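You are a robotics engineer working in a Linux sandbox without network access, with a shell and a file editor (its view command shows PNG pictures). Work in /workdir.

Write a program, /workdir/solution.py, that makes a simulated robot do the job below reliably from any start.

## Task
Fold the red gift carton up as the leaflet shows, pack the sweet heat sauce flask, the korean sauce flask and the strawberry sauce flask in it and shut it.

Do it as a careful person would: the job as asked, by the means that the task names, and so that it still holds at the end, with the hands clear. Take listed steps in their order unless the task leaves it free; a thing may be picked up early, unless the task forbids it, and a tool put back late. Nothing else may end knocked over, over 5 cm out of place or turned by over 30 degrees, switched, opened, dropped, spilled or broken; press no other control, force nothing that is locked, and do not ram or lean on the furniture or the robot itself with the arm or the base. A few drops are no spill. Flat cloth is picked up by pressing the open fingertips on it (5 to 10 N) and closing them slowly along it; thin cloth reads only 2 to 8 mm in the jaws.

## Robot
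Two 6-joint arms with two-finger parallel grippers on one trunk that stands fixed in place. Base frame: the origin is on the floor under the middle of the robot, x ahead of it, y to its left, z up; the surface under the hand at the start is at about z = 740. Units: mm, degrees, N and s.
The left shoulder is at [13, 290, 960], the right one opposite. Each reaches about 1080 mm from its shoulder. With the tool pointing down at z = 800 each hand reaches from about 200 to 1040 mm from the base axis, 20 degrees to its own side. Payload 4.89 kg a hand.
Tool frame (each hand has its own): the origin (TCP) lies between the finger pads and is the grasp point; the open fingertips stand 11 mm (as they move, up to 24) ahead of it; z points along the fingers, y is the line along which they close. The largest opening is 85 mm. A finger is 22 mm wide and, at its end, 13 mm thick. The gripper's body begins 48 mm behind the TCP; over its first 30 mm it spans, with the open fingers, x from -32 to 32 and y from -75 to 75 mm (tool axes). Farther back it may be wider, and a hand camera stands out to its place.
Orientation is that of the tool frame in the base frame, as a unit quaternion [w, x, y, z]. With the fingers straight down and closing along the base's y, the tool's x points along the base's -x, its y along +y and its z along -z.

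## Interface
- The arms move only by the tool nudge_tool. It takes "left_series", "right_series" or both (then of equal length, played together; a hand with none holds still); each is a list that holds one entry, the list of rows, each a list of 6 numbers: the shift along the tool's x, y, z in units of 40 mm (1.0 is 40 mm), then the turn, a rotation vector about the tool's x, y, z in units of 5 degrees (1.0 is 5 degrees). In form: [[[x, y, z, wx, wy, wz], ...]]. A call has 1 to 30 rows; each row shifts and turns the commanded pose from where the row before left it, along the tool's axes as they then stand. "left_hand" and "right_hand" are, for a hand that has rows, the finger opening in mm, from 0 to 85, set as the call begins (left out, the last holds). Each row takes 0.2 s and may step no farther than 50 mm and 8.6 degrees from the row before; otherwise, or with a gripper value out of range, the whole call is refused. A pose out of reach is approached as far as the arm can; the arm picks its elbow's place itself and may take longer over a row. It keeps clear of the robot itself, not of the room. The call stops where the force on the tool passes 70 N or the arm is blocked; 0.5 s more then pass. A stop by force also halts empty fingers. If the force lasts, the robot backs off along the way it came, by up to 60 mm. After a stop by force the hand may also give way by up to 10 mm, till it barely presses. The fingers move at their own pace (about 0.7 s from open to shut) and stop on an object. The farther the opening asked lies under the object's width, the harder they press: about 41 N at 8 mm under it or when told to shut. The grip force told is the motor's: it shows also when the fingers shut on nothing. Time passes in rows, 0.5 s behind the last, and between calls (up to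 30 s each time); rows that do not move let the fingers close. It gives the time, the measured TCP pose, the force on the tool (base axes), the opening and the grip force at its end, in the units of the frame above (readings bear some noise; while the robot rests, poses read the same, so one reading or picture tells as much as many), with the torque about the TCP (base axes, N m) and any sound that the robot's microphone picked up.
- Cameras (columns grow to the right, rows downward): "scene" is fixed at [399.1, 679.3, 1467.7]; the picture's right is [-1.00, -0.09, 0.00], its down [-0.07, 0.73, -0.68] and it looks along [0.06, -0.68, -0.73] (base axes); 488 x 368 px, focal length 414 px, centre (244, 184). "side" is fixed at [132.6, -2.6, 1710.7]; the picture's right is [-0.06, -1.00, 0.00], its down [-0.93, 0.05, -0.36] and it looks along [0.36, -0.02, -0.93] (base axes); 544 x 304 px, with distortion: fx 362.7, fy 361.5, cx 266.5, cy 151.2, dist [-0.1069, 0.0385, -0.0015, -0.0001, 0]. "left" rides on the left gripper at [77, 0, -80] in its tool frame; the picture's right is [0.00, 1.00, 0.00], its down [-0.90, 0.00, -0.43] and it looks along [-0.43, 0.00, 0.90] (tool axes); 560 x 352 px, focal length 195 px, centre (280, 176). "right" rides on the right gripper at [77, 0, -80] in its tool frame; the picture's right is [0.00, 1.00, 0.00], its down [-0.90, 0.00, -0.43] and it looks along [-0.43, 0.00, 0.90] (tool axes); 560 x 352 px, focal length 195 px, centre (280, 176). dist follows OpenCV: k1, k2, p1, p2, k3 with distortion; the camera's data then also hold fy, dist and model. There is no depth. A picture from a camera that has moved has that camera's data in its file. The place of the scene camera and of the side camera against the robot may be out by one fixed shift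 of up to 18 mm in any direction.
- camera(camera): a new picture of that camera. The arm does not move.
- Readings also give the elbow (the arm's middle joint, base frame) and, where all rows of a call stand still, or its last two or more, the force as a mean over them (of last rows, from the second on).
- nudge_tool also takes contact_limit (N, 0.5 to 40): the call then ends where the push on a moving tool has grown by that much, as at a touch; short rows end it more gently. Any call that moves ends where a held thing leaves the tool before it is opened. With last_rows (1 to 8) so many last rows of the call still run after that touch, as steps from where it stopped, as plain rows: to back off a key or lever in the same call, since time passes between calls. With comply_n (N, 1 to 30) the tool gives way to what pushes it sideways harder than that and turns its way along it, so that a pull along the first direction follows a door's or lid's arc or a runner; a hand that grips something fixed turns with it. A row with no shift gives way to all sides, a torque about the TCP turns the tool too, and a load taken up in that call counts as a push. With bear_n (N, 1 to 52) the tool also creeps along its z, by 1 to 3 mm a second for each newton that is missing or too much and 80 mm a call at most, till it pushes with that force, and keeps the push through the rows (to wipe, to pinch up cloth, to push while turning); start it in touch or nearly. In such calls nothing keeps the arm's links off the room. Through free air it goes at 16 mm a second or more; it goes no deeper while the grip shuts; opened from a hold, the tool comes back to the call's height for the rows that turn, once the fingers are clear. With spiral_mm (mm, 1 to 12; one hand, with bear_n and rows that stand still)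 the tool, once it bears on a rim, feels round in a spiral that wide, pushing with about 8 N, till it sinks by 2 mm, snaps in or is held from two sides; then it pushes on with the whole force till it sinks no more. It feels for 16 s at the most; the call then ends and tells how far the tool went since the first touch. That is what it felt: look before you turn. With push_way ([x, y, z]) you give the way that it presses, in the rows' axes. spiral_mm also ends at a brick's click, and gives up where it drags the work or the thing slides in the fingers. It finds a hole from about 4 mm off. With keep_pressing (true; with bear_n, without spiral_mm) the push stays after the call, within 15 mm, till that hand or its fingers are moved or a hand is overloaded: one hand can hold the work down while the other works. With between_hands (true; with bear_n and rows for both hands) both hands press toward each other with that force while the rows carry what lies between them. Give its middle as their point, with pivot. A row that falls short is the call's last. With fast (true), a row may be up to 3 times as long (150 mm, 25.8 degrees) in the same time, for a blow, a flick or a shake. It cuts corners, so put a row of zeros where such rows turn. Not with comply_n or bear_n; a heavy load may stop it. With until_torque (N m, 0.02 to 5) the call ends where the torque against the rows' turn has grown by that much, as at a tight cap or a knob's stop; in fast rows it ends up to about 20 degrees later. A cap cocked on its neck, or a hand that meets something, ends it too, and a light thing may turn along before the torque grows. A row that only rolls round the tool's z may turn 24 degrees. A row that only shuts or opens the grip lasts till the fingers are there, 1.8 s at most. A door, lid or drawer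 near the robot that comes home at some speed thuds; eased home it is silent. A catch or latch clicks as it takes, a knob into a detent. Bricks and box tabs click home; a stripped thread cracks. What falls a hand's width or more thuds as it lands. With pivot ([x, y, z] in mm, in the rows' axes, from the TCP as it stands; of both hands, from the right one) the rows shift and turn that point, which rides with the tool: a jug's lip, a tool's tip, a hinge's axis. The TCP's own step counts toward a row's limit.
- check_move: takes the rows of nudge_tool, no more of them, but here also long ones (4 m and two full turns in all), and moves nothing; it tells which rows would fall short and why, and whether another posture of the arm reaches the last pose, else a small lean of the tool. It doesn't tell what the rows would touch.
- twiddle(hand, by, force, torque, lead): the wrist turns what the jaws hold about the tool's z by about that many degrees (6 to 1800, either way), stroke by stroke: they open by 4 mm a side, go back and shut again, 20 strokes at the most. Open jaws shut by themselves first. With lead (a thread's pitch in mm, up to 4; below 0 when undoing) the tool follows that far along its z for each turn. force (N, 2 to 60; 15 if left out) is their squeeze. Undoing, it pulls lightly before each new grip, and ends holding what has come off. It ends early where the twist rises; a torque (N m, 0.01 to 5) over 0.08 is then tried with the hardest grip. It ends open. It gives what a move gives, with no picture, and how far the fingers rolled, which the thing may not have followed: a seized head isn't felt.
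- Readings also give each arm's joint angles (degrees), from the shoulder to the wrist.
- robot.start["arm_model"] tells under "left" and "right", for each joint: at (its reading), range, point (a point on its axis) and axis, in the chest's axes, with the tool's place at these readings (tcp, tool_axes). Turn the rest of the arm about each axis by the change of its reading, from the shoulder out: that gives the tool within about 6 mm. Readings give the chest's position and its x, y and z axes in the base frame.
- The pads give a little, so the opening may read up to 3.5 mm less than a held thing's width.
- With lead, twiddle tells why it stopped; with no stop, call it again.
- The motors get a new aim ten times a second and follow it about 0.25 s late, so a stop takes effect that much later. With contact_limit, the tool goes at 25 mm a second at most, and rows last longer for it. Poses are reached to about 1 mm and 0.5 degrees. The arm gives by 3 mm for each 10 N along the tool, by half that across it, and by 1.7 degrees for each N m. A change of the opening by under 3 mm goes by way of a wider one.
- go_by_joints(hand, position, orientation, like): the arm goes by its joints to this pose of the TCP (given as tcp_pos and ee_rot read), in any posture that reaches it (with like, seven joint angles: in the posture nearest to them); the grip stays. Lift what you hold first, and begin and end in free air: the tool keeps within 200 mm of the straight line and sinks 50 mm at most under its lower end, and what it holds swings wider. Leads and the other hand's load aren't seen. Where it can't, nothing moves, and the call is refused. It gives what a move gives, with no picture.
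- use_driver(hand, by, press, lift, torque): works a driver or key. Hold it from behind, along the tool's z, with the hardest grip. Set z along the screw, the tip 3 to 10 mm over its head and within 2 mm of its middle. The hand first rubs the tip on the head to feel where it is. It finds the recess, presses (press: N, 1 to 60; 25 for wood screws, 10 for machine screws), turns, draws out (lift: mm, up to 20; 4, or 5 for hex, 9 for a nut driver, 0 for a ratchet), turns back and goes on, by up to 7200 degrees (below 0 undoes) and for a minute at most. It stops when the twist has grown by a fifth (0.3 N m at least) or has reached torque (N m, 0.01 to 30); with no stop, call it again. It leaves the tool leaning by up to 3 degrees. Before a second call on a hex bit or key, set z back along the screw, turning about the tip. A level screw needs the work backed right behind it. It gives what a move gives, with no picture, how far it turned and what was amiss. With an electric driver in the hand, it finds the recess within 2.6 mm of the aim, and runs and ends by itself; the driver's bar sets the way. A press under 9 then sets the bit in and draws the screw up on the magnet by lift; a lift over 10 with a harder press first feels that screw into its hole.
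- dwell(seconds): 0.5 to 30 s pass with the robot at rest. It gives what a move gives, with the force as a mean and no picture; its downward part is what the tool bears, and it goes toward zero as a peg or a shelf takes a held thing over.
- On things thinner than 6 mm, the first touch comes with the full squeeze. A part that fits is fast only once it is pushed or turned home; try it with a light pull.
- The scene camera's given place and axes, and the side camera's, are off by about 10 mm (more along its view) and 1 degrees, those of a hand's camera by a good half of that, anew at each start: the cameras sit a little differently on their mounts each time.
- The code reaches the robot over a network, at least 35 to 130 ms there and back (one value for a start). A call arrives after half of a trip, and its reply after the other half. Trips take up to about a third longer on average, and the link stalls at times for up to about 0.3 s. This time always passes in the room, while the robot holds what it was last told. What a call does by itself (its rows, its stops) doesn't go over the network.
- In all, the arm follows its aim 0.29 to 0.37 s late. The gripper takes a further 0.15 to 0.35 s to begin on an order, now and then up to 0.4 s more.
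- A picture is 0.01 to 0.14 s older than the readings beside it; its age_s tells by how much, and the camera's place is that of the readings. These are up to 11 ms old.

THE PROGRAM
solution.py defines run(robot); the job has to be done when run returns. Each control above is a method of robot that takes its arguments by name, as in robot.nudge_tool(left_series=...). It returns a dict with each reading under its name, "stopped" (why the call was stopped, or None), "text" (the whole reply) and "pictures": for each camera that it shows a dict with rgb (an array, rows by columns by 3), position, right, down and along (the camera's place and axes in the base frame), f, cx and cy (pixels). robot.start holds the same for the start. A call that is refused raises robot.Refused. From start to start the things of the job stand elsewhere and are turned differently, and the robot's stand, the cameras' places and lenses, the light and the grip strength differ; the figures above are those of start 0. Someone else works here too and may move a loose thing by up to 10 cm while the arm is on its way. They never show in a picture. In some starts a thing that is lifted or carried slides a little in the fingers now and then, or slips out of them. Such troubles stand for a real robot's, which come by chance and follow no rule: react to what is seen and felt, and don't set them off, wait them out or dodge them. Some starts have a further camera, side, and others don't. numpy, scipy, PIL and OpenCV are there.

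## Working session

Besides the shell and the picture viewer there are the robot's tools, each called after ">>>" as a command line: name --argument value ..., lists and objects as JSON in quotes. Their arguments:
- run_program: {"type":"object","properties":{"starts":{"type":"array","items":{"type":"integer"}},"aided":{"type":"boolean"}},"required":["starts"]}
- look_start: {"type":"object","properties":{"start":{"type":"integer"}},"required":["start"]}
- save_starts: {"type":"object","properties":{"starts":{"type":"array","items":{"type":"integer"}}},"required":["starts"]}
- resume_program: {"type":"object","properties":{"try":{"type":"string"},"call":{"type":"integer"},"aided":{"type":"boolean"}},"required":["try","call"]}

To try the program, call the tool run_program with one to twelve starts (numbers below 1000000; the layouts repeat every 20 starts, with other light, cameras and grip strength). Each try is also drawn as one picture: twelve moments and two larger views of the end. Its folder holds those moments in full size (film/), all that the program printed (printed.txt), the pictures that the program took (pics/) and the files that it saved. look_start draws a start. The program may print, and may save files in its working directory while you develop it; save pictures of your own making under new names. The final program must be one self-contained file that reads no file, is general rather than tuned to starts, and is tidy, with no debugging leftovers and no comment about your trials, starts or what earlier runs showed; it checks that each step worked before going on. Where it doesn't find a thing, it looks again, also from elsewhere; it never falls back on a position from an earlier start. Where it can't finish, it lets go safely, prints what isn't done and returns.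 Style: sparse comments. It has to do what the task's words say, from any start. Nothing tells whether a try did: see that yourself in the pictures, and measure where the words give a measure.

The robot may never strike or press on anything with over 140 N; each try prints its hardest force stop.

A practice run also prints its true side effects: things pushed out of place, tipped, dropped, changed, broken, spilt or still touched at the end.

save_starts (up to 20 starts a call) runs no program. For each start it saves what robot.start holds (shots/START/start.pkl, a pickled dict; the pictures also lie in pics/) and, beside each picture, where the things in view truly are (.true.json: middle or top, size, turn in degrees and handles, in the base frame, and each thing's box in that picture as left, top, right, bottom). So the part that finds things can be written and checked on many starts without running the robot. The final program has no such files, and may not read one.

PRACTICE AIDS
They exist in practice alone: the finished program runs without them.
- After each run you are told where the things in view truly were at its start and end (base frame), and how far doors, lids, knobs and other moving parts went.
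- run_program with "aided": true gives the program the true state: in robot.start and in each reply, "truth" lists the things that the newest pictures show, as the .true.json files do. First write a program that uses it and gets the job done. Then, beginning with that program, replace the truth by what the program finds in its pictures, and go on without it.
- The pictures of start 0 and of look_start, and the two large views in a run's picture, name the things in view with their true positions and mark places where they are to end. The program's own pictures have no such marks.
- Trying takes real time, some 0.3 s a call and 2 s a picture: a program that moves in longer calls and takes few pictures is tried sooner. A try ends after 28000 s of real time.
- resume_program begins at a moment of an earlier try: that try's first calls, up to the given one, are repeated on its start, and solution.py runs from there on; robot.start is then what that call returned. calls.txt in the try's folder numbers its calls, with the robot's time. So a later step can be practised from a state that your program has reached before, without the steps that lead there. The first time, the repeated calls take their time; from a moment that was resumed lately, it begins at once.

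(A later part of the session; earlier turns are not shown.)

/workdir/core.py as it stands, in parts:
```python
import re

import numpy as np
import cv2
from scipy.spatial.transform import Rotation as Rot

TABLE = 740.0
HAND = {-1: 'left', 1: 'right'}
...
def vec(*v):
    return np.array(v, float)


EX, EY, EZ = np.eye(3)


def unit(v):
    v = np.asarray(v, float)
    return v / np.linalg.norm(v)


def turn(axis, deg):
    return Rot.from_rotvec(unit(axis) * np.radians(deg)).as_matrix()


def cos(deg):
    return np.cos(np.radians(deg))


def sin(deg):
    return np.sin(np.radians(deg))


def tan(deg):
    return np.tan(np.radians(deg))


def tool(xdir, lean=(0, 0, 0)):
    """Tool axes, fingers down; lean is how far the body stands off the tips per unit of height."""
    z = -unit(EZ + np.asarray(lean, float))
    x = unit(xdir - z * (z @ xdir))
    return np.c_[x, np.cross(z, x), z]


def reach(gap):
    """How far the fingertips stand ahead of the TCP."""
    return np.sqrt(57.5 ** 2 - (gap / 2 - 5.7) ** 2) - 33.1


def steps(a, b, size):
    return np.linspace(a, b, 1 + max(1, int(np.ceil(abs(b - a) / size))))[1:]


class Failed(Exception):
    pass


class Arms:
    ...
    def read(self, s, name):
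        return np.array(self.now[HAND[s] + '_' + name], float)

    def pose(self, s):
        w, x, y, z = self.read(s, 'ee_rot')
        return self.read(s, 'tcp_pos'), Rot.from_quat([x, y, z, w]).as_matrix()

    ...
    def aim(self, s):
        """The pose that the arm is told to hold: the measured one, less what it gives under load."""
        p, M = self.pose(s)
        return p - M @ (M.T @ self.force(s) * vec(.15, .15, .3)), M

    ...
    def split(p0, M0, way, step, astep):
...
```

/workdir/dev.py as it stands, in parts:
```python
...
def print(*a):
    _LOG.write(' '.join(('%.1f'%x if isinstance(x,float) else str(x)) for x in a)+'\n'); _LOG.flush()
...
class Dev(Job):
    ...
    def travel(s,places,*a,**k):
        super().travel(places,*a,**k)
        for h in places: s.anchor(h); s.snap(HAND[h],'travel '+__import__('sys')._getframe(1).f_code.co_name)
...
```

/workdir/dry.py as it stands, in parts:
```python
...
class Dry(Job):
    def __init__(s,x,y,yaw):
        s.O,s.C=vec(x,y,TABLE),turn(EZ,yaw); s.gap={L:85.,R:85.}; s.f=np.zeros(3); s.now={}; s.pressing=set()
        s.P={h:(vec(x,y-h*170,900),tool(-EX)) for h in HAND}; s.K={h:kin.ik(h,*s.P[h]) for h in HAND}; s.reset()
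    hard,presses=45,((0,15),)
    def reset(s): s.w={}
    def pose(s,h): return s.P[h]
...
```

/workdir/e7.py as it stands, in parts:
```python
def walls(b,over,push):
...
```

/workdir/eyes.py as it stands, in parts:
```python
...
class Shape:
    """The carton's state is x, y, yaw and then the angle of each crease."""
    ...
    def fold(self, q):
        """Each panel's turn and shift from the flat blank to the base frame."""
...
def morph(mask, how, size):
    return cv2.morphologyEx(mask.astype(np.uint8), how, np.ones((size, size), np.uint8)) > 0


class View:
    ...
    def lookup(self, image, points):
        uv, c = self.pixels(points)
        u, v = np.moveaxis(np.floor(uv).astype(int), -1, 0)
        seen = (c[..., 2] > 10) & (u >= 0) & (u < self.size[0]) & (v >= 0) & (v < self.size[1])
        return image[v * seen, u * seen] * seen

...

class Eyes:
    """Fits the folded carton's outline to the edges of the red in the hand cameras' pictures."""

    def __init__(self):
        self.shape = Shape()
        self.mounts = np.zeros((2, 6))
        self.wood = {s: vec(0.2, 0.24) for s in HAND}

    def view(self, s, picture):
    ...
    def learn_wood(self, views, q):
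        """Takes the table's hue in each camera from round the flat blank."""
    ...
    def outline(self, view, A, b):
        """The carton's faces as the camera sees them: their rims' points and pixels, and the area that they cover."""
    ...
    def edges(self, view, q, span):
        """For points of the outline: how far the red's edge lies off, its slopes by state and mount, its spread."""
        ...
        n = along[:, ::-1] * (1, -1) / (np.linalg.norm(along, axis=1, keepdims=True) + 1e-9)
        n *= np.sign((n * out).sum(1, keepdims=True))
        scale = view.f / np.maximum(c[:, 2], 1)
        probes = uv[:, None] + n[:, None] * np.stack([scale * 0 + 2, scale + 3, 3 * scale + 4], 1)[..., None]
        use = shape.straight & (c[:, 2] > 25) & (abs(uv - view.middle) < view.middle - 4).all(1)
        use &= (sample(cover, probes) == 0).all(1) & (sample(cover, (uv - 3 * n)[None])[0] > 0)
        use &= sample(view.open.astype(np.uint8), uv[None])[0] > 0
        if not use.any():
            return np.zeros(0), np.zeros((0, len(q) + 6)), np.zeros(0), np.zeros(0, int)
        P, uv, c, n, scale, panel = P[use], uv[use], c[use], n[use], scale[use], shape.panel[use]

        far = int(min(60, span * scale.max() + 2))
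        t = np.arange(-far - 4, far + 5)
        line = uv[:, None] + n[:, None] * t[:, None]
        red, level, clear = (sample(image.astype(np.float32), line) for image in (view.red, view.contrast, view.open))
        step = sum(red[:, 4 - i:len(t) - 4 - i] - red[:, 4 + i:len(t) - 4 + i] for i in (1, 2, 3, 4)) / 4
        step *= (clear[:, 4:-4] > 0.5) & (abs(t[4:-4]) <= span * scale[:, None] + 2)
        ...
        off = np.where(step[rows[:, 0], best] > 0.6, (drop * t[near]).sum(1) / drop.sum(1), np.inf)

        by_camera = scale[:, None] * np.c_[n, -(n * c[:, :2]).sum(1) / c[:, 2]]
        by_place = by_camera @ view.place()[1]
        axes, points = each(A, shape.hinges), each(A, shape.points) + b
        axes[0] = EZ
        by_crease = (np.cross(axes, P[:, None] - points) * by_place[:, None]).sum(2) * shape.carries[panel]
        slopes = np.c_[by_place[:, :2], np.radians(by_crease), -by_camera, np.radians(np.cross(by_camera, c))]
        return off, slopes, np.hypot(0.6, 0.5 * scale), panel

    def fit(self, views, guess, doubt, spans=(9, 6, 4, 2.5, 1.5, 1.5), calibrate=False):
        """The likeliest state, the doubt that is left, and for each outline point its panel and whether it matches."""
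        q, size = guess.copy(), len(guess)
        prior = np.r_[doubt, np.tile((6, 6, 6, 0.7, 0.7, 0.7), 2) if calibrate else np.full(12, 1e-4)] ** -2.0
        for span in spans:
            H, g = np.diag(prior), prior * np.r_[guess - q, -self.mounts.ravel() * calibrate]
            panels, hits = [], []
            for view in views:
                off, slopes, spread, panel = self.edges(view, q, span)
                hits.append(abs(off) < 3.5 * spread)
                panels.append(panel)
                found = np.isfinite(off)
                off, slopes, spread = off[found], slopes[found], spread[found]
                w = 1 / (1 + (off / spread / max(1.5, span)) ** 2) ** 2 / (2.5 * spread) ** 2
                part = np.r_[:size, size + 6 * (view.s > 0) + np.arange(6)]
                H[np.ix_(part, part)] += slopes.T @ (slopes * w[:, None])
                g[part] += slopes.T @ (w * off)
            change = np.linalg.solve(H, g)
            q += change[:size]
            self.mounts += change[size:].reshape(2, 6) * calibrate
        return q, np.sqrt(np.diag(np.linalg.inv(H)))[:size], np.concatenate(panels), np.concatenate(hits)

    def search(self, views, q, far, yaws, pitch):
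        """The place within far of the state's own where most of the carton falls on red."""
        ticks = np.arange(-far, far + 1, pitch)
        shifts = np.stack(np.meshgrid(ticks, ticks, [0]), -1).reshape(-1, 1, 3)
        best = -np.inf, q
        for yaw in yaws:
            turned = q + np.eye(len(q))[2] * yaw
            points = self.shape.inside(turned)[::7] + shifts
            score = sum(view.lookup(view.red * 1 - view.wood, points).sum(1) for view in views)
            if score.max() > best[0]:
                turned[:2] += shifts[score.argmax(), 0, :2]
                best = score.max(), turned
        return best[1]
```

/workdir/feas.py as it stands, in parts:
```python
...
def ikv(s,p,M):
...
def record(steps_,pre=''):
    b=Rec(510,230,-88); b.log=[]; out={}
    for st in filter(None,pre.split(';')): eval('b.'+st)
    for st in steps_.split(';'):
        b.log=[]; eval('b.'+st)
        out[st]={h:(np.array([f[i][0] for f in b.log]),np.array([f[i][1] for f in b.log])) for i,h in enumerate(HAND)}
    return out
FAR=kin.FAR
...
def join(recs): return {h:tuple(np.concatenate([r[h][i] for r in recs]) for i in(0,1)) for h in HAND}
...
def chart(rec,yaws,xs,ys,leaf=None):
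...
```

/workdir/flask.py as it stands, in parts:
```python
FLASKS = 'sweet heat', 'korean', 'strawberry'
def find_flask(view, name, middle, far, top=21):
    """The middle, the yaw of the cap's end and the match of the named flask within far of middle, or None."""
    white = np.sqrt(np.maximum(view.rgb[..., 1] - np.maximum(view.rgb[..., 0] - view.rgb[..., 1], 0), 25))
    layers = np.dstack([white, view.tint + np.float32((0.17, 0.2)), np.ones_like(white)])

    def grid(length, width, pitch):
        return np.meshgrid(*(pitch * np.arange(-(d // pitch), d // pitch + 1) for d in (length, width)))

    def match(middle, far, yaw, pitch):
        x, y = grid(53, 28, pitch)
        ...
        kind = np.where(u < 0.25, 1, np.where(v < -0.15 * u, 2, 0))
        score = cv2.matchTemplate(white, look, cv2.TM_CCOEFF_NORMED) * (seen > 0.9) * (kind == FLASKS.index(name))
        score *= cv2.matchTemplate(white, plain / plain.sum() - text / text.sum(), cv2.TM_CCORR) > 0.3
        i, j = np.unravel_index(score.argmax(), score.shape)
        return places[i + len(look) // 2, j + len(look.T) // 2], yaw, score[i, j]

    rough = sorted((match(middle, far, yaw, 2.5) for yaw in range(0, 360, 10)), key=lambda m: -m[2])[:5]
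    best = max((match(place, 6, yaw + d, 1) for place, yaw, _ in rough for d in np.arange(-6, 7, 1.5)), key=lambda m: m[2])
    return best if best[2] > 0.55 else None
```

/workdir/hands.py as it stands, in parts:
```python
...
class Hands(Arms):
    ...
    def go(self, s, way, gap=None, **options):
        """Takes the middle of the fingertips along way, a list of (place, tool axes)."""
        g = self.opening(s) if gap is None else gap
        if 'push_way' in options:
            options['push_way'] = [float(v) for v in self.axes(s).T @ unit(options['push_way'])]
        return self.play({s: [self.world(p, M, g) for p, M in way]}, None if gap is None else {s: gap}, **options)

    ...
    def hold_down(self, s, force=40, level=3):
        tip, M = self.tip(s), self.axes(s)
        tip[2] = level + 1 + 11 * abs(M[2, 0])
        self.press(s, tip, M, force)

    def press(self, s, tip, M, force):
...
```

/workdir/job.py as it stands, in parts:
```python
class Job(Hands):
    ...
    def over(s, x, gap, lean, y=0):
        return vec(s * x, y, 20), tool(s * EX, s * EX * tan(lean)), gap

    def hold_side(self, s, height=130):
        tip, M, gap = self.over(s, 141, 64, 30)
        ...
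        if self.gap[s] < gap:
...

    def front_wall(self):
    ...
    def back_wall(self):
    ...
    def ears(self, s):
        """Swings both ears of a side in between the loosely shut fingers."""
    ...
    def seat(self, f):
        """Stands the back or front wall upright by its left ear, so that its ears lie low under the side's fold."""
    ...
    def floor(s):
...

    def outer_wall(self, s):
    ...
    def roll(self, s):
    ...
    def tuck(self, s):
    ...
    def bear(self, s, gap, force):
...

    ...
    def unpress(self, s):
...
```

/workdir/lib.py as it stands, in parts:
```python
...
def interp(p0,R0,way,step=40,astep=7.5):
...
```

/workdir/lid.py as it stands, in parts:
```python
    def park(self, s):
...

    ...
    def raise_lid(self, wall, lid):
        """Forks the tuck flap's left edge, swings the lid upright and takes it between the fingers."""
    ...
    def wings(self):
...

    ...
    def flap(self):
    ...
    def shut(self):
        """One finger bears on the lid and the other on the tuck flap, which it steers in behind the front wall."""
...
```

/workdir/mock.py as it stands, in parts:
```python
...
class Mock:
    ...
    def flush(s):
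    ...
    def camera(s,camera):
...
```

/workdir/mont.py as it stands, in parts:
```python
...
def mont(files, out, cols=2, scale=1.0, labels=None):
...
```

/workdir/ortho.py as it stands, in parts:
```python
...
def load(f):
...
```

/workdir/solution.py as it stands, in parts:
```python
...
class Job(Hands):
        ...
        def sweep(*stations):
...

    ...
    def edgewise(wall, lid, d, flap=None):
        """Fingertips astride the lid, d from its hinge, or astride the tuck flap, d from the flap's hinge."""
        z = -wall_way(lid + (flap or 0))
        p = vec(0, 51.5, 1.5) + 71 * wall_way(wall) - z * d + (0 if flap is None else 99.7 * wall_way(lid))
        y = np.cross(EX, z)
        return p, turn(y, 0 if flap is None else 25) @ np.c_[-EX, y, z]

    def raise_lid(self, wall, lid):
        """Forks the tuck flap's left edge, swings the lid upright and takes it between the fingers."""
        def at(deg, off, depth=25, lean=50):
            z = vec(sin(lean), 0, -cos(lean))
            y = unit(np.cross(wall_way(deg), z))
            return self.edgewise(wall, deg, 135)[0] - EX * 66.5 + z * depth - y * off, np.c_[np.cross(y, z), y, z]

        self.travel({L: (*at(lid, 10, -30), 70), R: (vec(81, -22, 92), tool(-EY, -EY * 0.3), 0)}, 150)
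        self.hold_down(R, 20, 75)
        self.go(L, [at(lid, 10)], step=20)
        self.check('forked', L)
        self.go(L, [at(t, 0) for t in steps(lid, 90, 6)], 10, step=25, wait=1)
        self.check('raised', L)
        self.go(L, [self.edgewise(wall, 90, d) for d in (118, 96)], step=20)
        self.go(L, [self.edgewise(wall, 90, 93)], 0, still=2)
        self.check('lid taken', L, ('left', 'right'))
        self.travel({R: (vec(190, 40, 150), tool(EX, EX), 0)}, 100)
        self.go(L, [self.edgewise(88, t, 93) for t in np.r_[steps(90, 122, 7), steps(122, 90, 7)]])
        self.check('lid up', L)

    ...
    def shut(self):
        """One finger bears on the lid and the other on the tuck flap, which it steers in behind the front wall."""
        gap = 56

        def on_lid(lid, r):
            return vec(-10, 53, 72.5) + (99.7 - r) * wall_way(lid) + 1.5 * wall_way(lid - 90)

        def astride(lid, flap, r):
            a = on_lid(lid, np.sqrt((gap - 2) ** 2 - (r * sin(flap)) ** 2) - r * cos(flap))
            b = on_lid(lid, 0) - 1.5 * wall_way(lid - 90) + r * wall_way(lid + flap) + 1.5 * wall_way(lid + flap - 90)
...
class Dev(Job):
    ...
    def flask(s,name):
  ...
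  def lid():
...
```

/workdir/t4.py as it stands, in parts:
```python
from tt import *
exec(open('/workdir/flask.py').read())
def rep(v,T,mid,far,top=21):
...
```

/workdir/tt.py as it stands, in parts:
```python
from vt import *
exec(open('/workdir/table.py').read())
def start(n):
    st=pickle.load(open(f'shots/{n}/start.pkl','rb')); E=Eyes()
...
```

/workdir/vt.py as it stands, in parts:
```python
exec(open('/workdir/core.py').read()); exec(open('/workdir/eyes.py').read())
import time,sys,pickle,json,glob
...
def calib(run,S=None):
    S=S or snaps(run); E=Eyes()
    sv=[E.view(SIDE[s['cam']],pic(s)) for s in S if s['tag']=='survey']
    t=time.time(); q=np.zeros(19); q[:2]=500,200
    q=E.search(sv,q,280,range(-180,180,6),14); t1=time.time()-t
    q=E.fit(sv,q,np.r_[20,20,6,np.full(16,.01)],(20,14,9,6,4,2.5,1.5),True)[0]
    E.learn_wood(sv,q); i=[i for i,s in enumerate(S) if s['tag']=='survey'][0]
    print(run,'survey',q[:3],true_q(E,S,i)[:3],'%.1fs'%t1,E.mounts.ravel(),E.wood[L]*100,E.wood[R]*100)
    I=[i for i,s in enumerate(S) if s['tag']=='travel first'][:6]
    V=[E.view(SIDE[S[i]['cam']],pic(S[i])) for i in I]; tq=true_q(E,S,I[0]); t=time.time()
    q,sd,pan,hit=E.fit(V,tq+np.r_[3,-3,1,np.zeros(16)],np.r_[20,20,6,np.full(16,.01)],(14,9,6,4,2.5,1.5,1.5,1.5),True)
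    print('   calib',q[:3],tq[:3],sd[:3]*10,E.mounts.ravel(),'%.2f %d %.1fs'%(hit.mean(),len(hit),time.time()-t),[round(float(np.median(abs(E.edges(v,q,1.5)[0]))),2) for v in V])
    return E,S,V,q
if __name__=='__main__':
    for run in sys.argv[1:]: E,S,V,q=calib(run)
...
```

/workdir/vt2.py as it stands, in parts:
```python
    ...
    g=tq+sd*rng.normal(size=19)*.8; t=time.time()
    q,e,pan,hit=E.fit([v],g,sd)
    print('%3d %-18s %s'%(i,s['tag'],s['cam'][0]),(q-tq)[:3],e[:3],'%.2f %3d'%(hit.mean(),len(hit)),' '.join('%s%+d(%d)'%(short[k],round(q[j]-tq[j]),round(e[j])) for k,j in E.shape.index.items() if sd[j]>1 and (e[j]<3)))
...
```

```bash
cd /workdir; mkdir -p old; cp core.py hands.py job.py lid.py dev.py m.py old/; python3 - <<'E'
s=open('dry.py').read()
s=s.replace("s.pressing=set()","s.pressing={}; s.clicks=0")
s=s.replace("    def reset(s)","    def press(s,h,tip,M,f): s.go(h,[(tip,M)]); s.pressing[h]=1\n    def bear(s,*a): s.clicks=1\n    def reset(s)")
open('dry.py','w').write(s)
E
cat > t5.py <<'E'
from feas import *
pre='travel({s:(vec(s*138,0,60),tool(-EY),0) for s in HAND})'
r=record('back_wall();front_wall();travel({R:b.over(R,141,64,30)},110);hold_side(R,10);ears(L);hold_side(L);ears(R);outer_wall(L);outer_wall(R);roll(R);seat(1);seat(-1);travel({L:b.floor(L)},85);hold_down(L,40);tuck(R);roll(L);tuck(L);unpress(L);travel({L:b.park(L)},150);unpress(R);travel({R:b.park(R)},150);raise_lid(85,41);wings();flap();shut()',pre)
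K=list(r); pickle.dump(r,open('/tmp/rec.pkl','wb'))
print('A'); chart(r[K[0]],(-90,-75,-60,-45),range(600,399,-25),range(170,411,40))
print('B'); chart(join([r[k] for k in K[1:-4]]),(-100,-92,-84,-76),range(590,479,-15),range(170,411,40))
print('C'); chart(join([r[k] for k in K[-4:]]),(-96,-88,-80),range(570,489,-15),range(175,326,30))
E
time python3 t5.py
```

```text
A
     yaw -90                     | yaw -75                     | yaw -60                     | yaw -45                    
     170 210 250 290 330 370 410 | 170 210 250 290 330 370 410 | 170 210 250 290 330 370 410 | 170 210 250 290 330 370 410
 600 r45 r36 r27 r21 r16 r13 r11 | r12 r 6 r 2 r 0   . r 0 r23 |   .   .   .   .   . r22 r53 |   .   .   .   . r27 r56 r86
 575 r21 r11 r 3   .   .   .   . |   .   .   .   .   .   . r 8 |   .   .   .   .   . r 6 r37 |   .   .   .   . r10 r39 r70
 550   .   .   .   .   .   .   . |   .   .   .   .   .   .   . |   .   .   .   .   .   . r21 |   .   .   .   .   . r23 r54
 525   .   .   .   .   .   .   . |   .   .   .   .   .   .   . |   .   .   .   .   .   . r 6 |   .   .   .   .   . r 7 r39
 500   .   .   .   .   .   .   . |   .   .   .   .   .   .   . |   .   .   .   .   .   .   . |   .   .   .   .   .   . r24
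 475   .   .   .   .   . o 6 o 8 |   .   .   .   .   .   . o 1 |   .   .   .   .   .   .   . |   .   .   .   .   .   . r10
 450   .   .   . o 1 o16 o23 o25 |   .   .   .   .   . o10 o20 |   .   .   .   .   .   .   . |   .   .   .   .   .   .   .
 425   .   .   . o18 o31 o37 o36 |   .   .   .   . o11 o27 o36 |   .   .   .   .   .   . o13 |   .   .   .   . o 0   .   .
 400   .   . o12 o32 o43 o43 o36 |   .   .   . o 4 o25 o40 o46 |   .   .   .   .   . o12 o29 |   . o 0 o12 o21 o27 o22 o10
deep [412, 400, 364, 306]
B
     yaw -100                    | yaw -92                     | yaw -84                     | yaw -76                    
     170 210 250 290 330 370 410 | 170 210 250 290 330 370 410 | 170 210 250 290 330 370 410 | 170 210 250 290 330 370 410
 590   .   .   . a 7 a15 r43 r79 |   .   .   .   . r 6 r39 r72 |   .   .   .   . r15 r45 r75 |   .   .   . r 1 r30 r60 r91
 575   .   .   . a 8 a16 r36 r72 |   .   .   .   . a 1 r30 r64 |   .   .   .   . r 5 r35 r67 |   .   .   .   . r20 r50 r81
 560   .   .   . a 8 a16 r29 r66 |   .   .   .   . a 2 r22 r56 |   .   .   .   .   . r26 r59 |   .   .   .   . r10 r41 r72
 545   .   . a 0 a 9 a17 a25 r59 |   .   .   .   . a 2 r14 r48 |   .   .   .   .   . r16 r51 |   .   .   .   . r 1 r31 r63
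 530   .   . a 0 a 9 a18 a26 r53 |   .   .   .   . a 3 a12 r40 |   .   .   .   .   . r 8 r43 |   .   .   .   .   . r22 r54
 515   .   . a 0 a10 a19 a27 r48 |   .   .   .   . a 4 a13 r33 |   .   .   .   .   . r 0 r35 |   .   .   .   .   . r13 r45
 500   .   . a 1 a10 a20 a29 r42 |   .   .   .   . a 5 a15 a31 |   .   .   .   .   . a 2 r28 |   .   .   .   .   . r 4 r37
 485   .   . a 1 a11 a21 a36 a51 |   .   .   .   . a14 a27 a43 |   .   .   .   .   . a16 a30 |   .   .   . o 1 o 6 o 6 r28
deep [336, 324, 306, 283]
C
     yaw -96                 | yaw -88                 | yaw -80                
     175 205 235 265 295 325 | 175 205 235 265 295 325 | 175 205 235 265 295 325
 570   .   . a 0 r11 r34 r57 |   .   .   . r17 r40 r63 |   .   . r 0 r22 r45 r68
 555   .   . a 0 a 4 r25 r48 |   .   .   . r 8 r31 r54 |   .   .   . r13 r36 r60
 540   .   . a 0 a 4 r16 r40 |   .   .   .   . r22 r46 |   .   .   . r 4 r28 r51
 525   .   .   . a 4 r 8 r31 |   .   .   .   . r14 r37 |   .   .   .   . r19 r43
 510   .   .   . a 3 a 7 a29 |   .   .   .   . r 5 r29 |   .   .   .   . r11 r35
 495   .   .   . a 3 a12 a38 |   .   .   .   .   . r21 |   . o 3 o 8 o 9 o 9 r27
deep [235, 234, 230]
real	0m12.180s
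user	0m12.231s
sys	0m0.096s
```

```bash
cd /workdir; cat > t6.py <<'E'
from feas import *
r=pickle.load(open('/tmp/rec.pkl','rb')); K=list(r)
def env(rec,x,y,yaw,h):
    C=turn(EZ,yaw); O=vec(x,y,TABLE); p,M=O+rec[h][0]@C.T,C@rec[h][1]; k=ikv(h,p,M); out=[]
    for n in FAR:
        a,b,rr=k['C'][n]
        for t in(0,.5,1): out.append(np.c_[a+(b-a)*t,np.full(len(a),rr)])
    for q in [(u,v,w) for u in(-14,14) for v,w in((-73,-32),(73,-32),(-73,-89),(73,-89),(-45,15),(45,15))]: out.append(np.c_[p+M@vec(*q),np.full(len(p),1)])
    P=np.concatenate(out); P[:,:3]-=O; return P
for name,keys,pose in(('A',K[:1],(480,260,-85)),('A',K[:1],(430,260,-65)),('B',K[1:-4],(510,260,-88)),('C',K[-4:],(525,235,-88))):
  for h in (R,L):
    print(name,pose,HAND[h]); Y=np.arange(-450,101,50) if h==R else np.arange(-250,451,50); print('     y',' '.join('%4d'%v for v in Y))
    best=np.full(len(Y),-999.); who=['']*len(Y); low=best.copy()
    for k in keys:
        P=env(r[k],*pose,h); P=P[P[:,2]-P[:,3]<270]; e=P[:,0]-.73*P[:,2]+1.24*P[:,3]
        for i,v in enumerate(Y):
            m=P[:,1]-P[:,3]<v
            if m.any() and e[m].max()>best[i]: best[i]=e[m].max(); who[i]=k[:4]
            m=(abs(P[:,1]-v)<25+P[:,3])&(P[:,2]-P[:,3]<35)
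            if m.any(): low[i]=max(low[i],(P[m,0]+P[m,3]).max())
    print('  leaf',' '.join('%4d'%v for v in best)); print('      ',' '.join('%4s'%v for v in who)); print('   low',' '.join('%4d'%v for v in low))
E
python3 t6.py
```

```text
A (480, 260, -85) right
     y -450 -400 -350 -300 -250 -200 -150 -100  -50    0   50  100
  leaf  -90  -90  -90  -68    2   22   56   56   56   56   56   56
       back back back back back back back back back back back back
   low -999 -999 -999 -999 -999 -999   59   57  -31   58 -999 -999
A (480, 260, -85) left
     y -250 -200 -150 -100  -50    0   50  100  150  200  250  300  350  400  450
  leaf -999 -999 -999 -999  209  319  319  319  319  319  319  319  319  319  319
                           back back back back back back back back back back back
   low -999 -999 -999 -999 -999  321  313 -999 -999 -999 -999 -999 -999 -999 -999
A (430, 260, -65) right
     y -450 -400 -350 -300 -250 -200 -150 -100  -50    0   50  100
  leaf  -15  -15  -15  -15   91   91   91  109  109  109  109  109
       back back back back back back back back back back back back
   low -999 -999 -999 -999 -999 -999   26  108  -19   62 -999 -999
A (430, 260, -65) left
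     y -250 -200 -150 -100  -50    0   50  100  150  200  250  300  350  400  450
  leaf -999 -999 -999 -263 -200  -29  209  305  305  305  305  305  305  305  305
                      back back back back back back back back back back back back
   low -999 -999 -999 -999 -999 -999 -999  308  272  270 -999 -999 -999 -999 -999
B (510, 260, -88) right
     y -450 -400 -350 -300 -250 -200 -150 -100  -50    0   50  100
  leaf   -9   -9   -9   52   73   87  120  120  120  120  120  120
       ears ears ears ears ears ears ears ears ears ears ears ears
   low -999 -999   33   33  110  110  100  123   17   14 -109 -999
B (510, 260, -88) left
     y -250 -200 -150 -100  -50    0   50  100  150  200  250  300  350  400  450
  leaf -999 -999 -999 -999 -105   -1   33   67   99  109  109  109  109  109  109
                           ears oute ears fron ears ears ears ears ears ears ears
   low -999 -999 -999 -999 -999   15   42  114  114   93   93   11   10 -999 -999
C (525, 235, -88) right
     y -450 -400 -350 -300 -250 -200 -150 -100  -50    0   50  100
  leaf  -94  -94  -49   11   11   25   53   53   53   53   53   53
       wing wing rais wing wing wing wing wing wing wing wing wing
   low -999 -999 -999 -999  -13  -13  -29 -117 -999 -999 -999 -999
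C (525, 235, -88) left
     y -250 -200 -150 -100  -50    0   50  100  150  200  250  300  350  400  450
  leaf -999 -999 -999 -999 -123   -6   12   95   99   99   99   99   99   99   99
                           rais shut rais rais rais rais rais rais rais rais rais
   low -999 -999 -999 -999 -999 -999 -999 -999 -999 -999 -999 -999 -999 -999 -999
```

```bash
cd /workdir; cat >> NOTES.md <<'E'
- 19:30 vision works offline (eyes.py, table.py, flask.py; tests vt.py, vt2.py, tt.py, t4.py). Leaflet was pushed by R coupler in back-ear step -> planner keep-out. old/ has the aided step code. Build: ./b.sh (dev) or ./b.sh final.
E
cat > table.py <<'E'


class Table:
    """The free top of the table, as seen while the blank lay flat, and the places on it where the arms can work."""
    CELL, CORNER = 5, vec(100, -700)

    def __init__(self, views, shape, q):
        x, y = self.CORNER[:, None, None] + self.CELL * np.mgrid[:220, :340]
        cells = np.stack([x, y, np.full(x.shape, TABLE)], -1)
        free = np.any([morph(view.lookup(view.wood, cells), cv2.MORPH_OPEN, 4) for view in views], 0).astype(np.uint8)
        points = self.cell(shape.inside(q, -8)[:, :2])[:, ::-1].astype(np.int32).copy()
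        for k in range(len(shape.parents)):
            cv2.fillConvexPoly(free, cv2.convexHull(points[shape.panel[shape.straight] == k]), 1)
        free = morph(morph(free, cv2.MORPH_CLOSE, 3), cv2.MORPH_OPEN, 5)
        parts = cv2.connectedComponents(free.astype(np.uint8), connectivity=4)[1]
        free = parts == parts[tuple(self.cell(q[:2]))]
        strip = np.where(free, x, np.nan)[:, (y[0] > 150) & (y[0] < 450) & free.any(0)]
        self.front, self.back = np.median(np.nanmin(strip, 0)), np.median(np.nanmax(strip, 0))
        free &= x <= self.back
        self.things = self.distance(free | (x < self.front + 30))
        self.tall = self.distance(free | (x < self.back - 255))
        self.outline = cv2.convexHull(np.float32(shape.rim[:, :2]))[:, 0]
        self.outline = np.r_[self.outline, shape.rim[::8, :2]]

    def cell(self, points):
        return np.clip(np.round((points - self.CORNER) / self.CELL).astype(int), 0, (219, 339))

    def distance(self, free):
        outside, inside = (cv2.distanceTransform(m.astype(np.uint8), cv2.DIST_L2, 5) for m in (free, ~free))
        return (outside - inside) * self.CELL

    def room(self, field, points, poses):
        """How far points of the carton's frame keep from the things of field, for each pose."""
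        x, y, yaw = np.moveaxis(poses, -1, 0)[..., None]
        u, v = np.transpose(points)
        cells = self.cell(np.stack([x + u * cos(yaw) - v * sin(yaw), y + u * sin(yaw) + v * cos(yaw)], -1))
        return field[cells[..., 0], cells[..., 1]].min(-1)

    def cramp(self, poses, flat):
        """By how much a pose misses what raising the back wall (flat) or the other walls needs, in mm."""
        x, y, yaw = np.moveaxis(poses, -1, 0)
        if flat:
            body = np.r_[self.outline, [(80, 310)]]
            limits = [x + np.interp(yaw, (-90, -75, -60, -45), (424, 412, 376, 318)) - self.back, x - 560, 400 - x, y - 380,
                      y - 230 - 1.3 * (x - 400) - 3.5 * (yaw + 90), 4 * (-92 - yaw), 4 * (yaw + 55), self.front + 140 - x]
        else:
            body = np.r_[self.outline[self.outline[:, 1] < 53], [(255, 15), (255, -15), (-255, 0)]]
            arm = (325, 45), (275, 70), (225, 88), (175, 120), (125, 120), (75, 120)
            limits = [x + 335 - self.back, 490 - x, x - 590, y + 0.75 * (x - 515) + 2 * (yaw + 84) - 375, y - 330 - 5.5 * (yaw + 92),
                      4 * (-94 - yaw), 4 * (yaw + 78), self.front + 152 - x, 170 - y, -self.room(self.tall, arm, poses)]
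        return np.max(limits + [10 - self.room(self.things, body, poses)], 0)

    def goal(self, flat, near):
        poses = np.mgrid[400:591:8, 170:381:8, -92:-55:2.0].reshape(3, -1).T
        return poses[np.argmin(np.maximum(self.cramp(poses, flat), -22) + 0.03 * self.apart(poses, near))]

    @staticmethod
    def apart(a, b):
        return np.linalg.norm((a - b) * (1, 1, 4), axis=-1)

    def way(self, start, goal):
        """The pose to slide the flat blank to next: the goal, or one from which the goal has a free way."""
        def rub(a, b):
            poses = a + (b - a) * np.linspace(0.1, 1, 10)[:, None, None]
            return np.maximum(enough - self.room(self.things, self.outline, poses), self.front + 130 - poses[..., 0]).max(0).clip(0)

        enough = min(14, self.room(self.things, self.outline, np.array([start, goal])).min() - 3)
        stops = np.mgrid[380:701:20, 170:431:20, 0:0.8:0.25].reshape(3, -1).T
        stops[:, 2] = start[2] + (goal[2] - start[2]) * stops[:, 2]
        stops = stops[self.apart(stops, start) > 30]
        cost = np.maximum(rub(start, stops), rub(stops, goal)) + 0.02 * (self.apart(start, stops) + self.apart(stops, goal))
        return goal if rub(start, goal[None])[0] + 0.02 * self.apart(start, goal) < cost.min() + 4 else stops[cost.argmin()]
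E
cat > hands.py <<'E'


def wall_way(deg):
    return vec(0, cos(deg), sin(deg))


class Hands(Arms):
    """Works in the carton's frame: origin under the middle of the floor, x to the right, y toward the lid."""

    def __init__(self, robot):
        super().__init__(robot)
        self.eyes = Eyes()
        self.index = self.eyes.shape.index
        self.q, self.doubt, self.drift = np.zeros((3, 3 + len(self.index)))
        self.table = None

    @property
    def O(self):
        return vec(*self.q[:2], TABLE)

    @property
    def C(self):
        return turn(EZ, self.q[2])

    def picture(self, s):
        return self.eyes.view(s, self.take(self.robot.camera(camera=HAND[s]))['pictures'][HAND[s]])

    def angle(self, name):
        return self.q[self.index[name]]

    def expect(self, angles, doubt=7, drift=2.5):
        for name, deg in angles.items():
            k = self.index[name]
            self.q[k], self.doubt[k], self.drift[k] = deg, doubt, drift

    def look(self, *others, shift=3):
        """Measures the carton; others are sets of angles that it may have instead. Returns how much of it matches."""
        views = [self.picture(s) for s in HAND]
        doubt = np.hypot(self.doubt, np.r_[shift, shift, shift / 3, self.drift[3:] + 0.2])
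        best = self.eyes.fit(views, self.q, doubt)
        if best.share < 0.65:
            moved = self.eyes.search(views, self.q, 112, range(-36, 37, 6), 8)
            best = max(best, self.eyes.fit(views, moved, np.maximum(doubt, np.r_[8, 8, 4, 0 * doubt[3:]])), key=lambda fit: fit.score)
        for angles in others:
            q, wide = np.r_[best.q[:3], self.q[3:]], doubt.copy()
            for name, deg in angles.items():
                q[self.index[name]], wide[self.index[name]] = deg, 10
            other = self.eyes.fit(views, q, wide)
            if other.score > best.score + 12:
                best = other
        if best.share > 0.5:
            self.q, self.doubt = best.q, np.minimum(best.doubt, 8)
        return best.share

    def confirm(self, name, low, high, *instead):
        """Whether a crease is seen to stand within these bounds, rather than at one of the angles instead."""
        return self.look(*({name: deg} for deg in instead)) > 0.5 and low <= self.angle(name) <= high

    def world(self, tip, M, gap):
        return self.O + self.C @ (tip - M[:, 2] * reach(gap)), self.C @ M

    def local(self, p):
        return self.C.T @ (p - self.O)

    def axes(self, s):
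        return self.C.T @ self.pose(s)[1]

    def opening(self, s):
        return float(self.read(s, 'finger_gap'))

    def tip(self, s):
        p, M = self.pose(s)
        return self.local(p + M[:, 2] * reach(self.opening(s)))

    def felt(self, s):
        return self.C.T @ self.force(s)

    def go(self, s, way, gap=None, **options):
        """Takes the middle of the fingertips along way, a list of (place, tool axes)."""
        g = self.opening(s) if gap is None else gap
        if 'push_way' in options:
            options['push_way'] = [float(v) for v in self.axes(s).T @ unit(options['push_way'])]
        return self.play({s: [self.world(p, M, g) for p, M in way]}, None if gap is None else {s: gap}, **options)

    def shift(self, s, d, **options):
        return self.go(s, [(self.tip(s) + d, self.axes(s))], **options)

    def grip(self, s, gap, rows=3):
        self.play({s: []}, {s: gap}, still=rows)
        return self.opening(s)

    def on_card(self, s):
        return 1.5 < self.opening(s) < 6

    def route(self, s, tip, M, gap, height):
        """TCP poses up to height, over to the place and down to it; the wrist rolls by way of its middle."""
        def parts(A):
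            lean = Rot.align_vectors([A[:, 2]], [-EZ])[0]
            x = lean.inv().apply(A[:, 0])
            least = 50 if s == R else -10
            return np.r_[lean.as_rotvec(), (np.degrees(np.arctan2(x[1], x[0])) - least) % 360 + least]

        (p0, M0), (p1, M1) = self.pose(s), self.world(tip, M, gap)
        a, b = (np.r_[p[:2], max(p[2], TABLE + height + 20)] for p in (p0, p1))
        u, v = parts(M0), parts(M1)
        n = max(np.linalg.norm(b - a) / 44, np.hypot(v[3] - u[3], np.degrees(np.linalg.norm(v[:3] - u[:3]))) / 7, 1)
        way = [(a, M0)] if a[2] > p0[2] + 1 else []
        for t in steps(0, 1, 1 / n):
            w = u + (v - u) * t
            way.append((a + (b - a) * t, Rot.from_rotvec(w[:3]).as_matrix() @ tool(vec(cos(w[3]), sin(w[3]), 0))))
        return way + ([(p1, M1)] if b[2] > p1[2] + 1 else [])

    def travel(self, places, height=110, late=None):
        """Takes each hand of places, {hand: (tips, axes, opening)}, there through free air."""
        for s in set(self.pressing) & set(places):
            self.lift(s)
        ways = {s: self.route(s, *place, height) for s, place in places.items()}
        if late:
            ways[late] = [self.pose(late)] * 5 + ways[late]
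        if self.play(ways, {s: place[2] for s, place in places.items()}, step=46, astep=8)['stopped']:
            raise Failed('a hand met something on its way')

    def approach(self, places, height=110, late=None):
        """Travels and looks, and follows the carton where it has been moved meanwhile."""
        for _ in range(3):
            self.travel(places, height, late)
            before = self.q[:3].copy()
            self.look()
            if Table.apart(before, self.q[:3]) < 14:
                return

    def hold_down(self, s, force=40, level=3):
        tip, M = self.tip(s), self.axes(s)
        tip[2] = level + 1 + 11 * abs(M[2, 0])
        self.go(s, [(tip, M)])
        self.press(s, force)

    def press(self, s, force):
        """Leaves the hand bearing down by the arm's own give."""
        for _ in range(5):
            lack = force - self.felt(s)[2]
            if abs(lack) < 0.15 * force:
                self.pressing[s] = force
                return
            p, M = self.pose(s)
            self.play({s: [(p - M @ (M[2] * lack * GIVE), M)]}, step=4, still=2, loaded=True)
        raise Failed('a hand cannot hold the carton down')

    def keep_hold(self, moving):
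        for s in set(self.pressing) - set(moving):
            if self.felt(s)[2] < self.pressing[s] / 2:
                self.press(s, self.pressing.pop(s))

    def lift(self, s):
        rise = 14 + 0.3 * self.pressing.pop(s, 0)
        self.go(s, [(self.tip(s) + EZ * rise, self.axes(s))], self.gap[s] and self.gap[s] + 5, loaded=True)

    @staticmethod
    def behind(hinge, u, n, length, r, M, half=13):
        """The middle of a fingertip that bears, r from its hinge, on a panel that runs along u and faces n."""
        corners = np.array([M @ vec(x, y, 0) for x in (-11, 11) for y in (-half, half)])
        depth = corners @ n
        w = np.exp((depth.min() - depth) / 2)
        corner = w @ corners / w.sum()
        up = -M[:, 2]
        clear = max(0, -(length - r) * (up @ n) / (up @ u)) if up @ u > 0.3 else 0
        return hinge + u * (r - corner @ u) + n * (1.5 + clear - depth.min())

    def raise_edge(self, s, edge, out, lengths, M):
        """Presses the fingers' side on a flat panel's cut end and swings it up by friction."""
        def way(deg):
            return out * cos(deg) + EZ * sin(deg)

        push = 13
        start = edge + out * 17
        parts = (0, 0.6, 1.3, 2, 3, 4, 5.5, 7, 9, 11, 13, 15, 17, 20), np.arange(20, 45, 3), np.arange(44, 60, 3)
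        for _ in range(3):
            self.go(s, [(start + EZ * 4, M)])
            self.go(s, [(start - EZ * 6, M)], contact_limit=3, step=1.5)
            for _ in range(5):
                self.go(s, [], still=4, bear_n=push, push_way=-out)
                if self.felt(s) @ out > 4:
                    break
            for part, length in zip(parts, lengths):
                p, A = self.tip(s) - length * way(part[0]), self.axes(s)
                along = way((part[0] + part[-1]) / 2)
                self.go(s, [(p + length * way(t), A) for t in part[1:]], wait=3 * (part[0] == 0), bear_n=push, push_way=-along)
                slipped = part[0] == 0 and self.felt(s) @ along < 4
                if slipped:
                    break
            self.go(s, [(self.tip(s) + out * 6 + EZ * 4, M), (start + out * 8 + EZ * self.tip(s)[2], M)])
            if not slipped:
                return
            self.look()
        raise Failed('an edge does not come up')
E
python3 - <<'E'
s=open('core.py').read()
s=s.replace("""import re

import numpy as np
import cv2
""","""import re
from collections import namedtuple

import cv2
import numpy as np
""")
s=s.replace("""EX, EY, EZ = np.eye(3)
""","""EX, EY, EZ = np.eye(3)
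GIVE = vec(0.15, 0.15, 0.3)  # mm for each newton, along the tool's axes
""").replace("* vec(.15, .15, .3))","* GIVE)")
open('core.py','w').write(s)
s=open('eyes.py').read()
s=s.replace('''class Eyes:''','''Fit = namedtuple('Fit', 'q doubt share score')


class Eyes:''')
s=s.replace("np.zeros(0), np.zeros(0, int)","np.zeros(0)").replace("np.hypot(0.6, 0.5 * scale), panel","np.hypot(0.6, 0.5 * scale)")
a=s.index("    def fit("); b=s.index("    def search(")
s=s[:a]+'''    def fit(self, views, guess, doubt, calibrate=False):
        """The likeliest state near guess; with calibrate, the cameras' mounts are fitted along."""
        q, size = guess.copy(), len(guess)
        prior = np.r_[doubt, np.tile((6, 6, 6, 0.7, 0.7, 0.7), 2) if calibrate else np.full(12, 1e-4)] ** -2.0
        for span in (16, 11, 7, 4.5, 3, 2, 1.5, 1.5):
            H, g = np.diag(prior), prior * np.r_[guess - q, -self.mounts.ravel() * calibrate]
            hits = total = 0
            for view in views:
                off, slopes, spread = self.edges(view, q, span)
                hits, total = hits + np.sum(abs(off) < 3.5 * spread), total + len(off)
                found = np.isfinite(off)
                off, slopes, spread = off[found], slopes[found], spread[found]
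                w = 1 / (1 + (off / spread / span) ** 2) ** 2 / (2.5 * spread) ** 2
                part = np.r_[:size, size + 6 * (view.s > 0) + np.arange(6)]
                H[np.ix_(part, part)] += slopes.T @ (slopes * w[:, None])
                g[part] += slopes.T @ (w * off)
            change = np.linalg.solve(H, g)
            q += change[:size]
            self.mounts += change[size:].reshape(2, 6) * calibrate
        return Fit(q, np.sqrt(np.diag(np.linalg.inv(H)))[:size], hits / (total + 5), 2 * hits - total)

'''+s[b:]
open('eyes.py','w').write(s)
s=open('flask.py').read()
s=s.replace("best[2] > 0.55","best[2] > 0.66").replace("return best if","return best[:2] if").replace("The middle, the yaw of the cap's end and the match of","The middle and the yaw of")
open('flask.py','w').write(s)
E
cat > job.py <<'E'


class Walls(Hands):
    """Folds the blank into an open box."""

    def survey(self):
        views = []
        for x, z, roll in ((560, 1020, 0), (400, 1000, 20), (470, 1060, -25), (640, 1080, 25)):
            ways = {s: [(vec(x, 110 - s * 215, z), turn(EZ, s * roll) @ tool(-EX))] for s in HAND}
            self.play(ways, {s: 85 for s in HAND})
            views += [self.picture(s) for s in HAND]
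            if len(views) > 2:
                q = self.eyes.search(views[-2:], np.r_[500, 200, self.q[2:]], 280, range(-230, 130, 8), 14)
                self.eyes.mounts[:] = 0
                fit = self.eyes.fit(views, q, np.r_[20, 20, 6, self.q[3:] + 0.01], calibrate=True)
                if fit.share > 0.75 and fit.score > 200:
                    self.q = fit.q
                    self.table = Table(self.eyes.learn_wood(views, fit.q), self.eyes.shape, fit.q)
                    return
        raise Failed('the flat carton is not to be seen')

    def calibrate(self):
        views = []
        for k in range(3):
            self.approach({s: (vec(s * 150, 30 * k, 130), tool((-EY, s * EX, s * EX + EY)[k]), 85) for s in HAND}, 100)
            views += self.views
        self.q = self.eyes.fit(views, self.q, np.r_[10, 10, 3, 0 * self.q[3:] + 0.01], calibrate=True).q

    def drag(self, goal, flat):
        """Slides the blank by pressing on it with both hands, at spots that suit both arms."""
        start = self.q[:3].copy()
        goal = start + (goal - start) * min(1, 54 / max(1, abs(goal[2] - start[2])))
        end = goal + (goal - start) * min(0.12, 12 / Table.apart(goal, start))

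        def frame(t):
            x, y, yaw = start + (end - start) * t
            return vec(x, y, TABLE), turn(EZ, yaw)

        def strain(pair):
            worst = 0
            for origin, C in map(frame, (0, 0.5, 1)):
                at = {s: origin + C @ p for s, p in pair.items()}
                far = [np.hypot(at[s][0] - 60, at[s][1] + 420 * s) for s in HAND]
                edge = self.table.front + 25 - min(at[s][0] for s in HAND)
                worst = max(worst, 400 - min(far), max(far) - 840, 220 - at[L][1] + at[R][1], edge)
            return worst

        spots = [vec(s * u, v, 0) for u, v in ((138, 0), (100, -85), (100, 85), (50, 170), (0, -90), (0, 0)) for s in HAND]
        spots = min(({L: p, R: q} for p in spots for q in spots), key=strain) if flat else {s: s * EX * 138 for s in HAND}
        M = tool(-EX)
        self.travel({s: (spots[s] + EZ * 30, self.C.T @ M, 0) for s in HAND})
        self.look()
        if Table.apart(start, self.q[:3]) > 20:
            return
        self.play({s: [self.world(spots[s] + EZ * 4.5, self.C.T @ M, 0)] for s in HAND})
        self.play({s: [] for s in HAND}, still=5, bear_n=15)
        held = {s: self.local(self.pose(s)[0]) for s in HAND}
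        far = max(np.linalg.norm(frame(1)[0] + frame(1)[1] @ held[s] - self.pose(s)[0]) for s in HAND)
        way = [frame(t) for t in steps(0, 1, 5 / far)]
        self.play({s: [(origin + C @ held[s], self.pose(s)[1]) for origin, C in way] for s in HAND}, loaded=True)
        self.play({s: [(self.pose(s)[0] + EZ * 90, M)] for s in HAND}, loaded=True)
        self.q[:3] = goal
        self.look(shift=12)

    def bring(self, flat):
        """Slides the blank to where there is room to raise the back wall (flat) or the other walls."""
        table = self.table
        goal = table.goal(False, vec(515, 250, -86))
        if flat:
            goal = table.goal(True, goal)
        for tries in range(8):
            if table.cramp(self.q[:3], flat) < max(-4, table.cramp(goal, flat) + 6) + 2 * tries:
                return
            self.drag(table.way(self.q[:3], goal) if flat else goal, flat)
        raise Failed('the carton does not slide to a free place')

    @staticmethod
    def over(s, x, gap, lean, y=0):
        return vec(s * x, y, 20), tool(s * EX, s * EX * tan(lean)), gap

    def hold_side(self, s, height=130):
        tip, M, gap = self.over(s, 141, 64, 30)
        self.travel({s: (tip, M, min(gap, self.gap[s]))}, height)
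        if self.gap[s] < gap:
            self.go(s, [(tip, M)], gap, still=2)
        self.hold_down(s)

    def pinch_flap(self):
        for _ in range(3):
            if self.angle('flap') < 15:
                M = tool(-EY, -EY * tan(1))
                self.approach({R: self.over(R, 10, 0, 25, 10), L: (vec(0, 304, 15), M, 0)})
                self.hold_down(R, 42)
                self.raise_edge(L, vec(0, 287, 0), EY, (64.5, 62, 62), M)
                self.expect({'flap': 28})
            M = tool(-EX, EY * tan(20))
            self.travel({L: (vec(0, 261.5, 19) - M[:, 2] * 35, M, 50), R: self.over(R, 141, 0, 30)}, 60)
            self.hold_side(R, 10)
            if self.confirm('flap', 15, 60, 0):
                self.go(L, [(vec(0, 261.5, 19), M), (vec(0, 235.2, 37.2), M)], step=12)
                self.grip(L, 0)
                if self.on_card(L):
                    return
                self.go(L, [(self.tip(L) - M[:, 2] * 40, M)], 50, wait=3)
        raise Failed('the tuck flap cannot be gripped')

    def back_wall(self):
        """Raises the back wall by the lid, whose own crease is bent backward so that it stays out of the way."""
        root = vec(0, 51.5, 1.5)

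        def axes(deg):
            return tool(-EX, EY * tan(90 - deg))

        def by_flap(chain, flap, r=29):
            return root + 170.7 * wall_way(chain) + r * wall_way(flap), axes(flap)

        def at(wall, lid, d=92):
            return root + 71 * wall_way(wall) + d * wall_way(lid), axes(lid)

        self.bring(True)
        self.calibrate()
        self.bring(True)
        self.pinch_flap()
        self.go(L, [by_flap(t, np.interp(t, (50, 112, 130), (70, 112, 114))) for t in steps(2, 130, 6)])
        self.go(L, [by_flap(t, np.interp(t, (64, 112, 130), (83, 112, 114))) for t in steps(130, 64, 6)])
        self.go(L, [by_flap(64, 83, -5)], 26, wait=3, step=12)
        self.go(L, [at(63, 66)], 0, still=3)
        if not self.on_card(L):
            raise Failed('the lid has left the fingers')
        self.go(L, sweep(at, 6, (63, 66), (66, 66), (72, 45), (90, 50), (125, 70), (153, 84)))
        self.go(L, [], still=16, bear_n=52)
        self.go(L, sweep(at, 6, (160, 84), (135, 66), (85, 50)))
        p, M = at(85, 56, 182)
        self.go(L, [at(85, 50, 110), (p, M), (p - EX * 100, M)], 40, wait=2, step=30)
        self.expect({'back': 85, 'lid': -40, 'flap': 2, 'left back ear': -39, 'right back ear': -39})
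        if not self.confirm('back', 68, 105, 60):
            raise Failed('the back wall does not stand')

    def front_wall(self):
        def at(deg):
            A = tool(-EY, vec(0.2, -np.interp(deg, (60, 120, 170), (0.2, 0.12, 0.1)), 0))
            hinge = vec(-28, -51.5, 1.5)
            return self.behind(hinge, vec(0, -cos(deg), sin(deg)), vec(0, -sin(deg), -cos(deg)), 71, 56, A), A

        def on_edge(deg):
            return vec(-34, -51.5 - 71 * cos(deg), 5.5 + 71 * sin(deg)), tool(-EY, EX * 0.2)

        self.bring(False)
        for _ in range(3):
            if self.angle('front') < 15:
                M = tool(-EY, EY * tan(1))
                self.travel({L: self.over(L, 42, 44, 40, -2)})
                self.approach({R: (vec(-30, -139.5, 15), M, 0)}, 90)
                self.hold_down(L, 42)
                self.raise_edge(R, vec(-30, -122.5, 0), -EY, (71, 69, 69), M)
                self.expect({'front': 30})
                self.hold_side(L, 10)
            if self.confirm('front', 15, 110, 0):
                first = self.angle('front') - 8
                p, A = at(first)
                self.go(R, [(p - EY * 20 + EZ * 30, A), (p - EY * 20, A)] + [at(t) for t in steps(first, 126, 8)])
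                self.go(R, [on_edge(t) for t in (133, 138, 143, 148, 153)], step=8)
                self.go(R, [], still=16, bear_n=45, push_way=-EZ)
                self.go(R, [on_edge(t) for t in (150, 143, 138, 133)], step=8)
                self.go(R, [at(t) for t in steps(126, 78, 7)])
                self.shift(R, -EY * 15)
                self.expect({'front': 92, 'left front ear': -40, 'right front ear': -40})
                if self.confirm('front', 78, 110, 65, 35):
                    return
        raise Failed('the front wall does not stand')

    @staticmethod
    def fork(s, f, deg, lean=8, r=33, off=0, out=0, slant=0):
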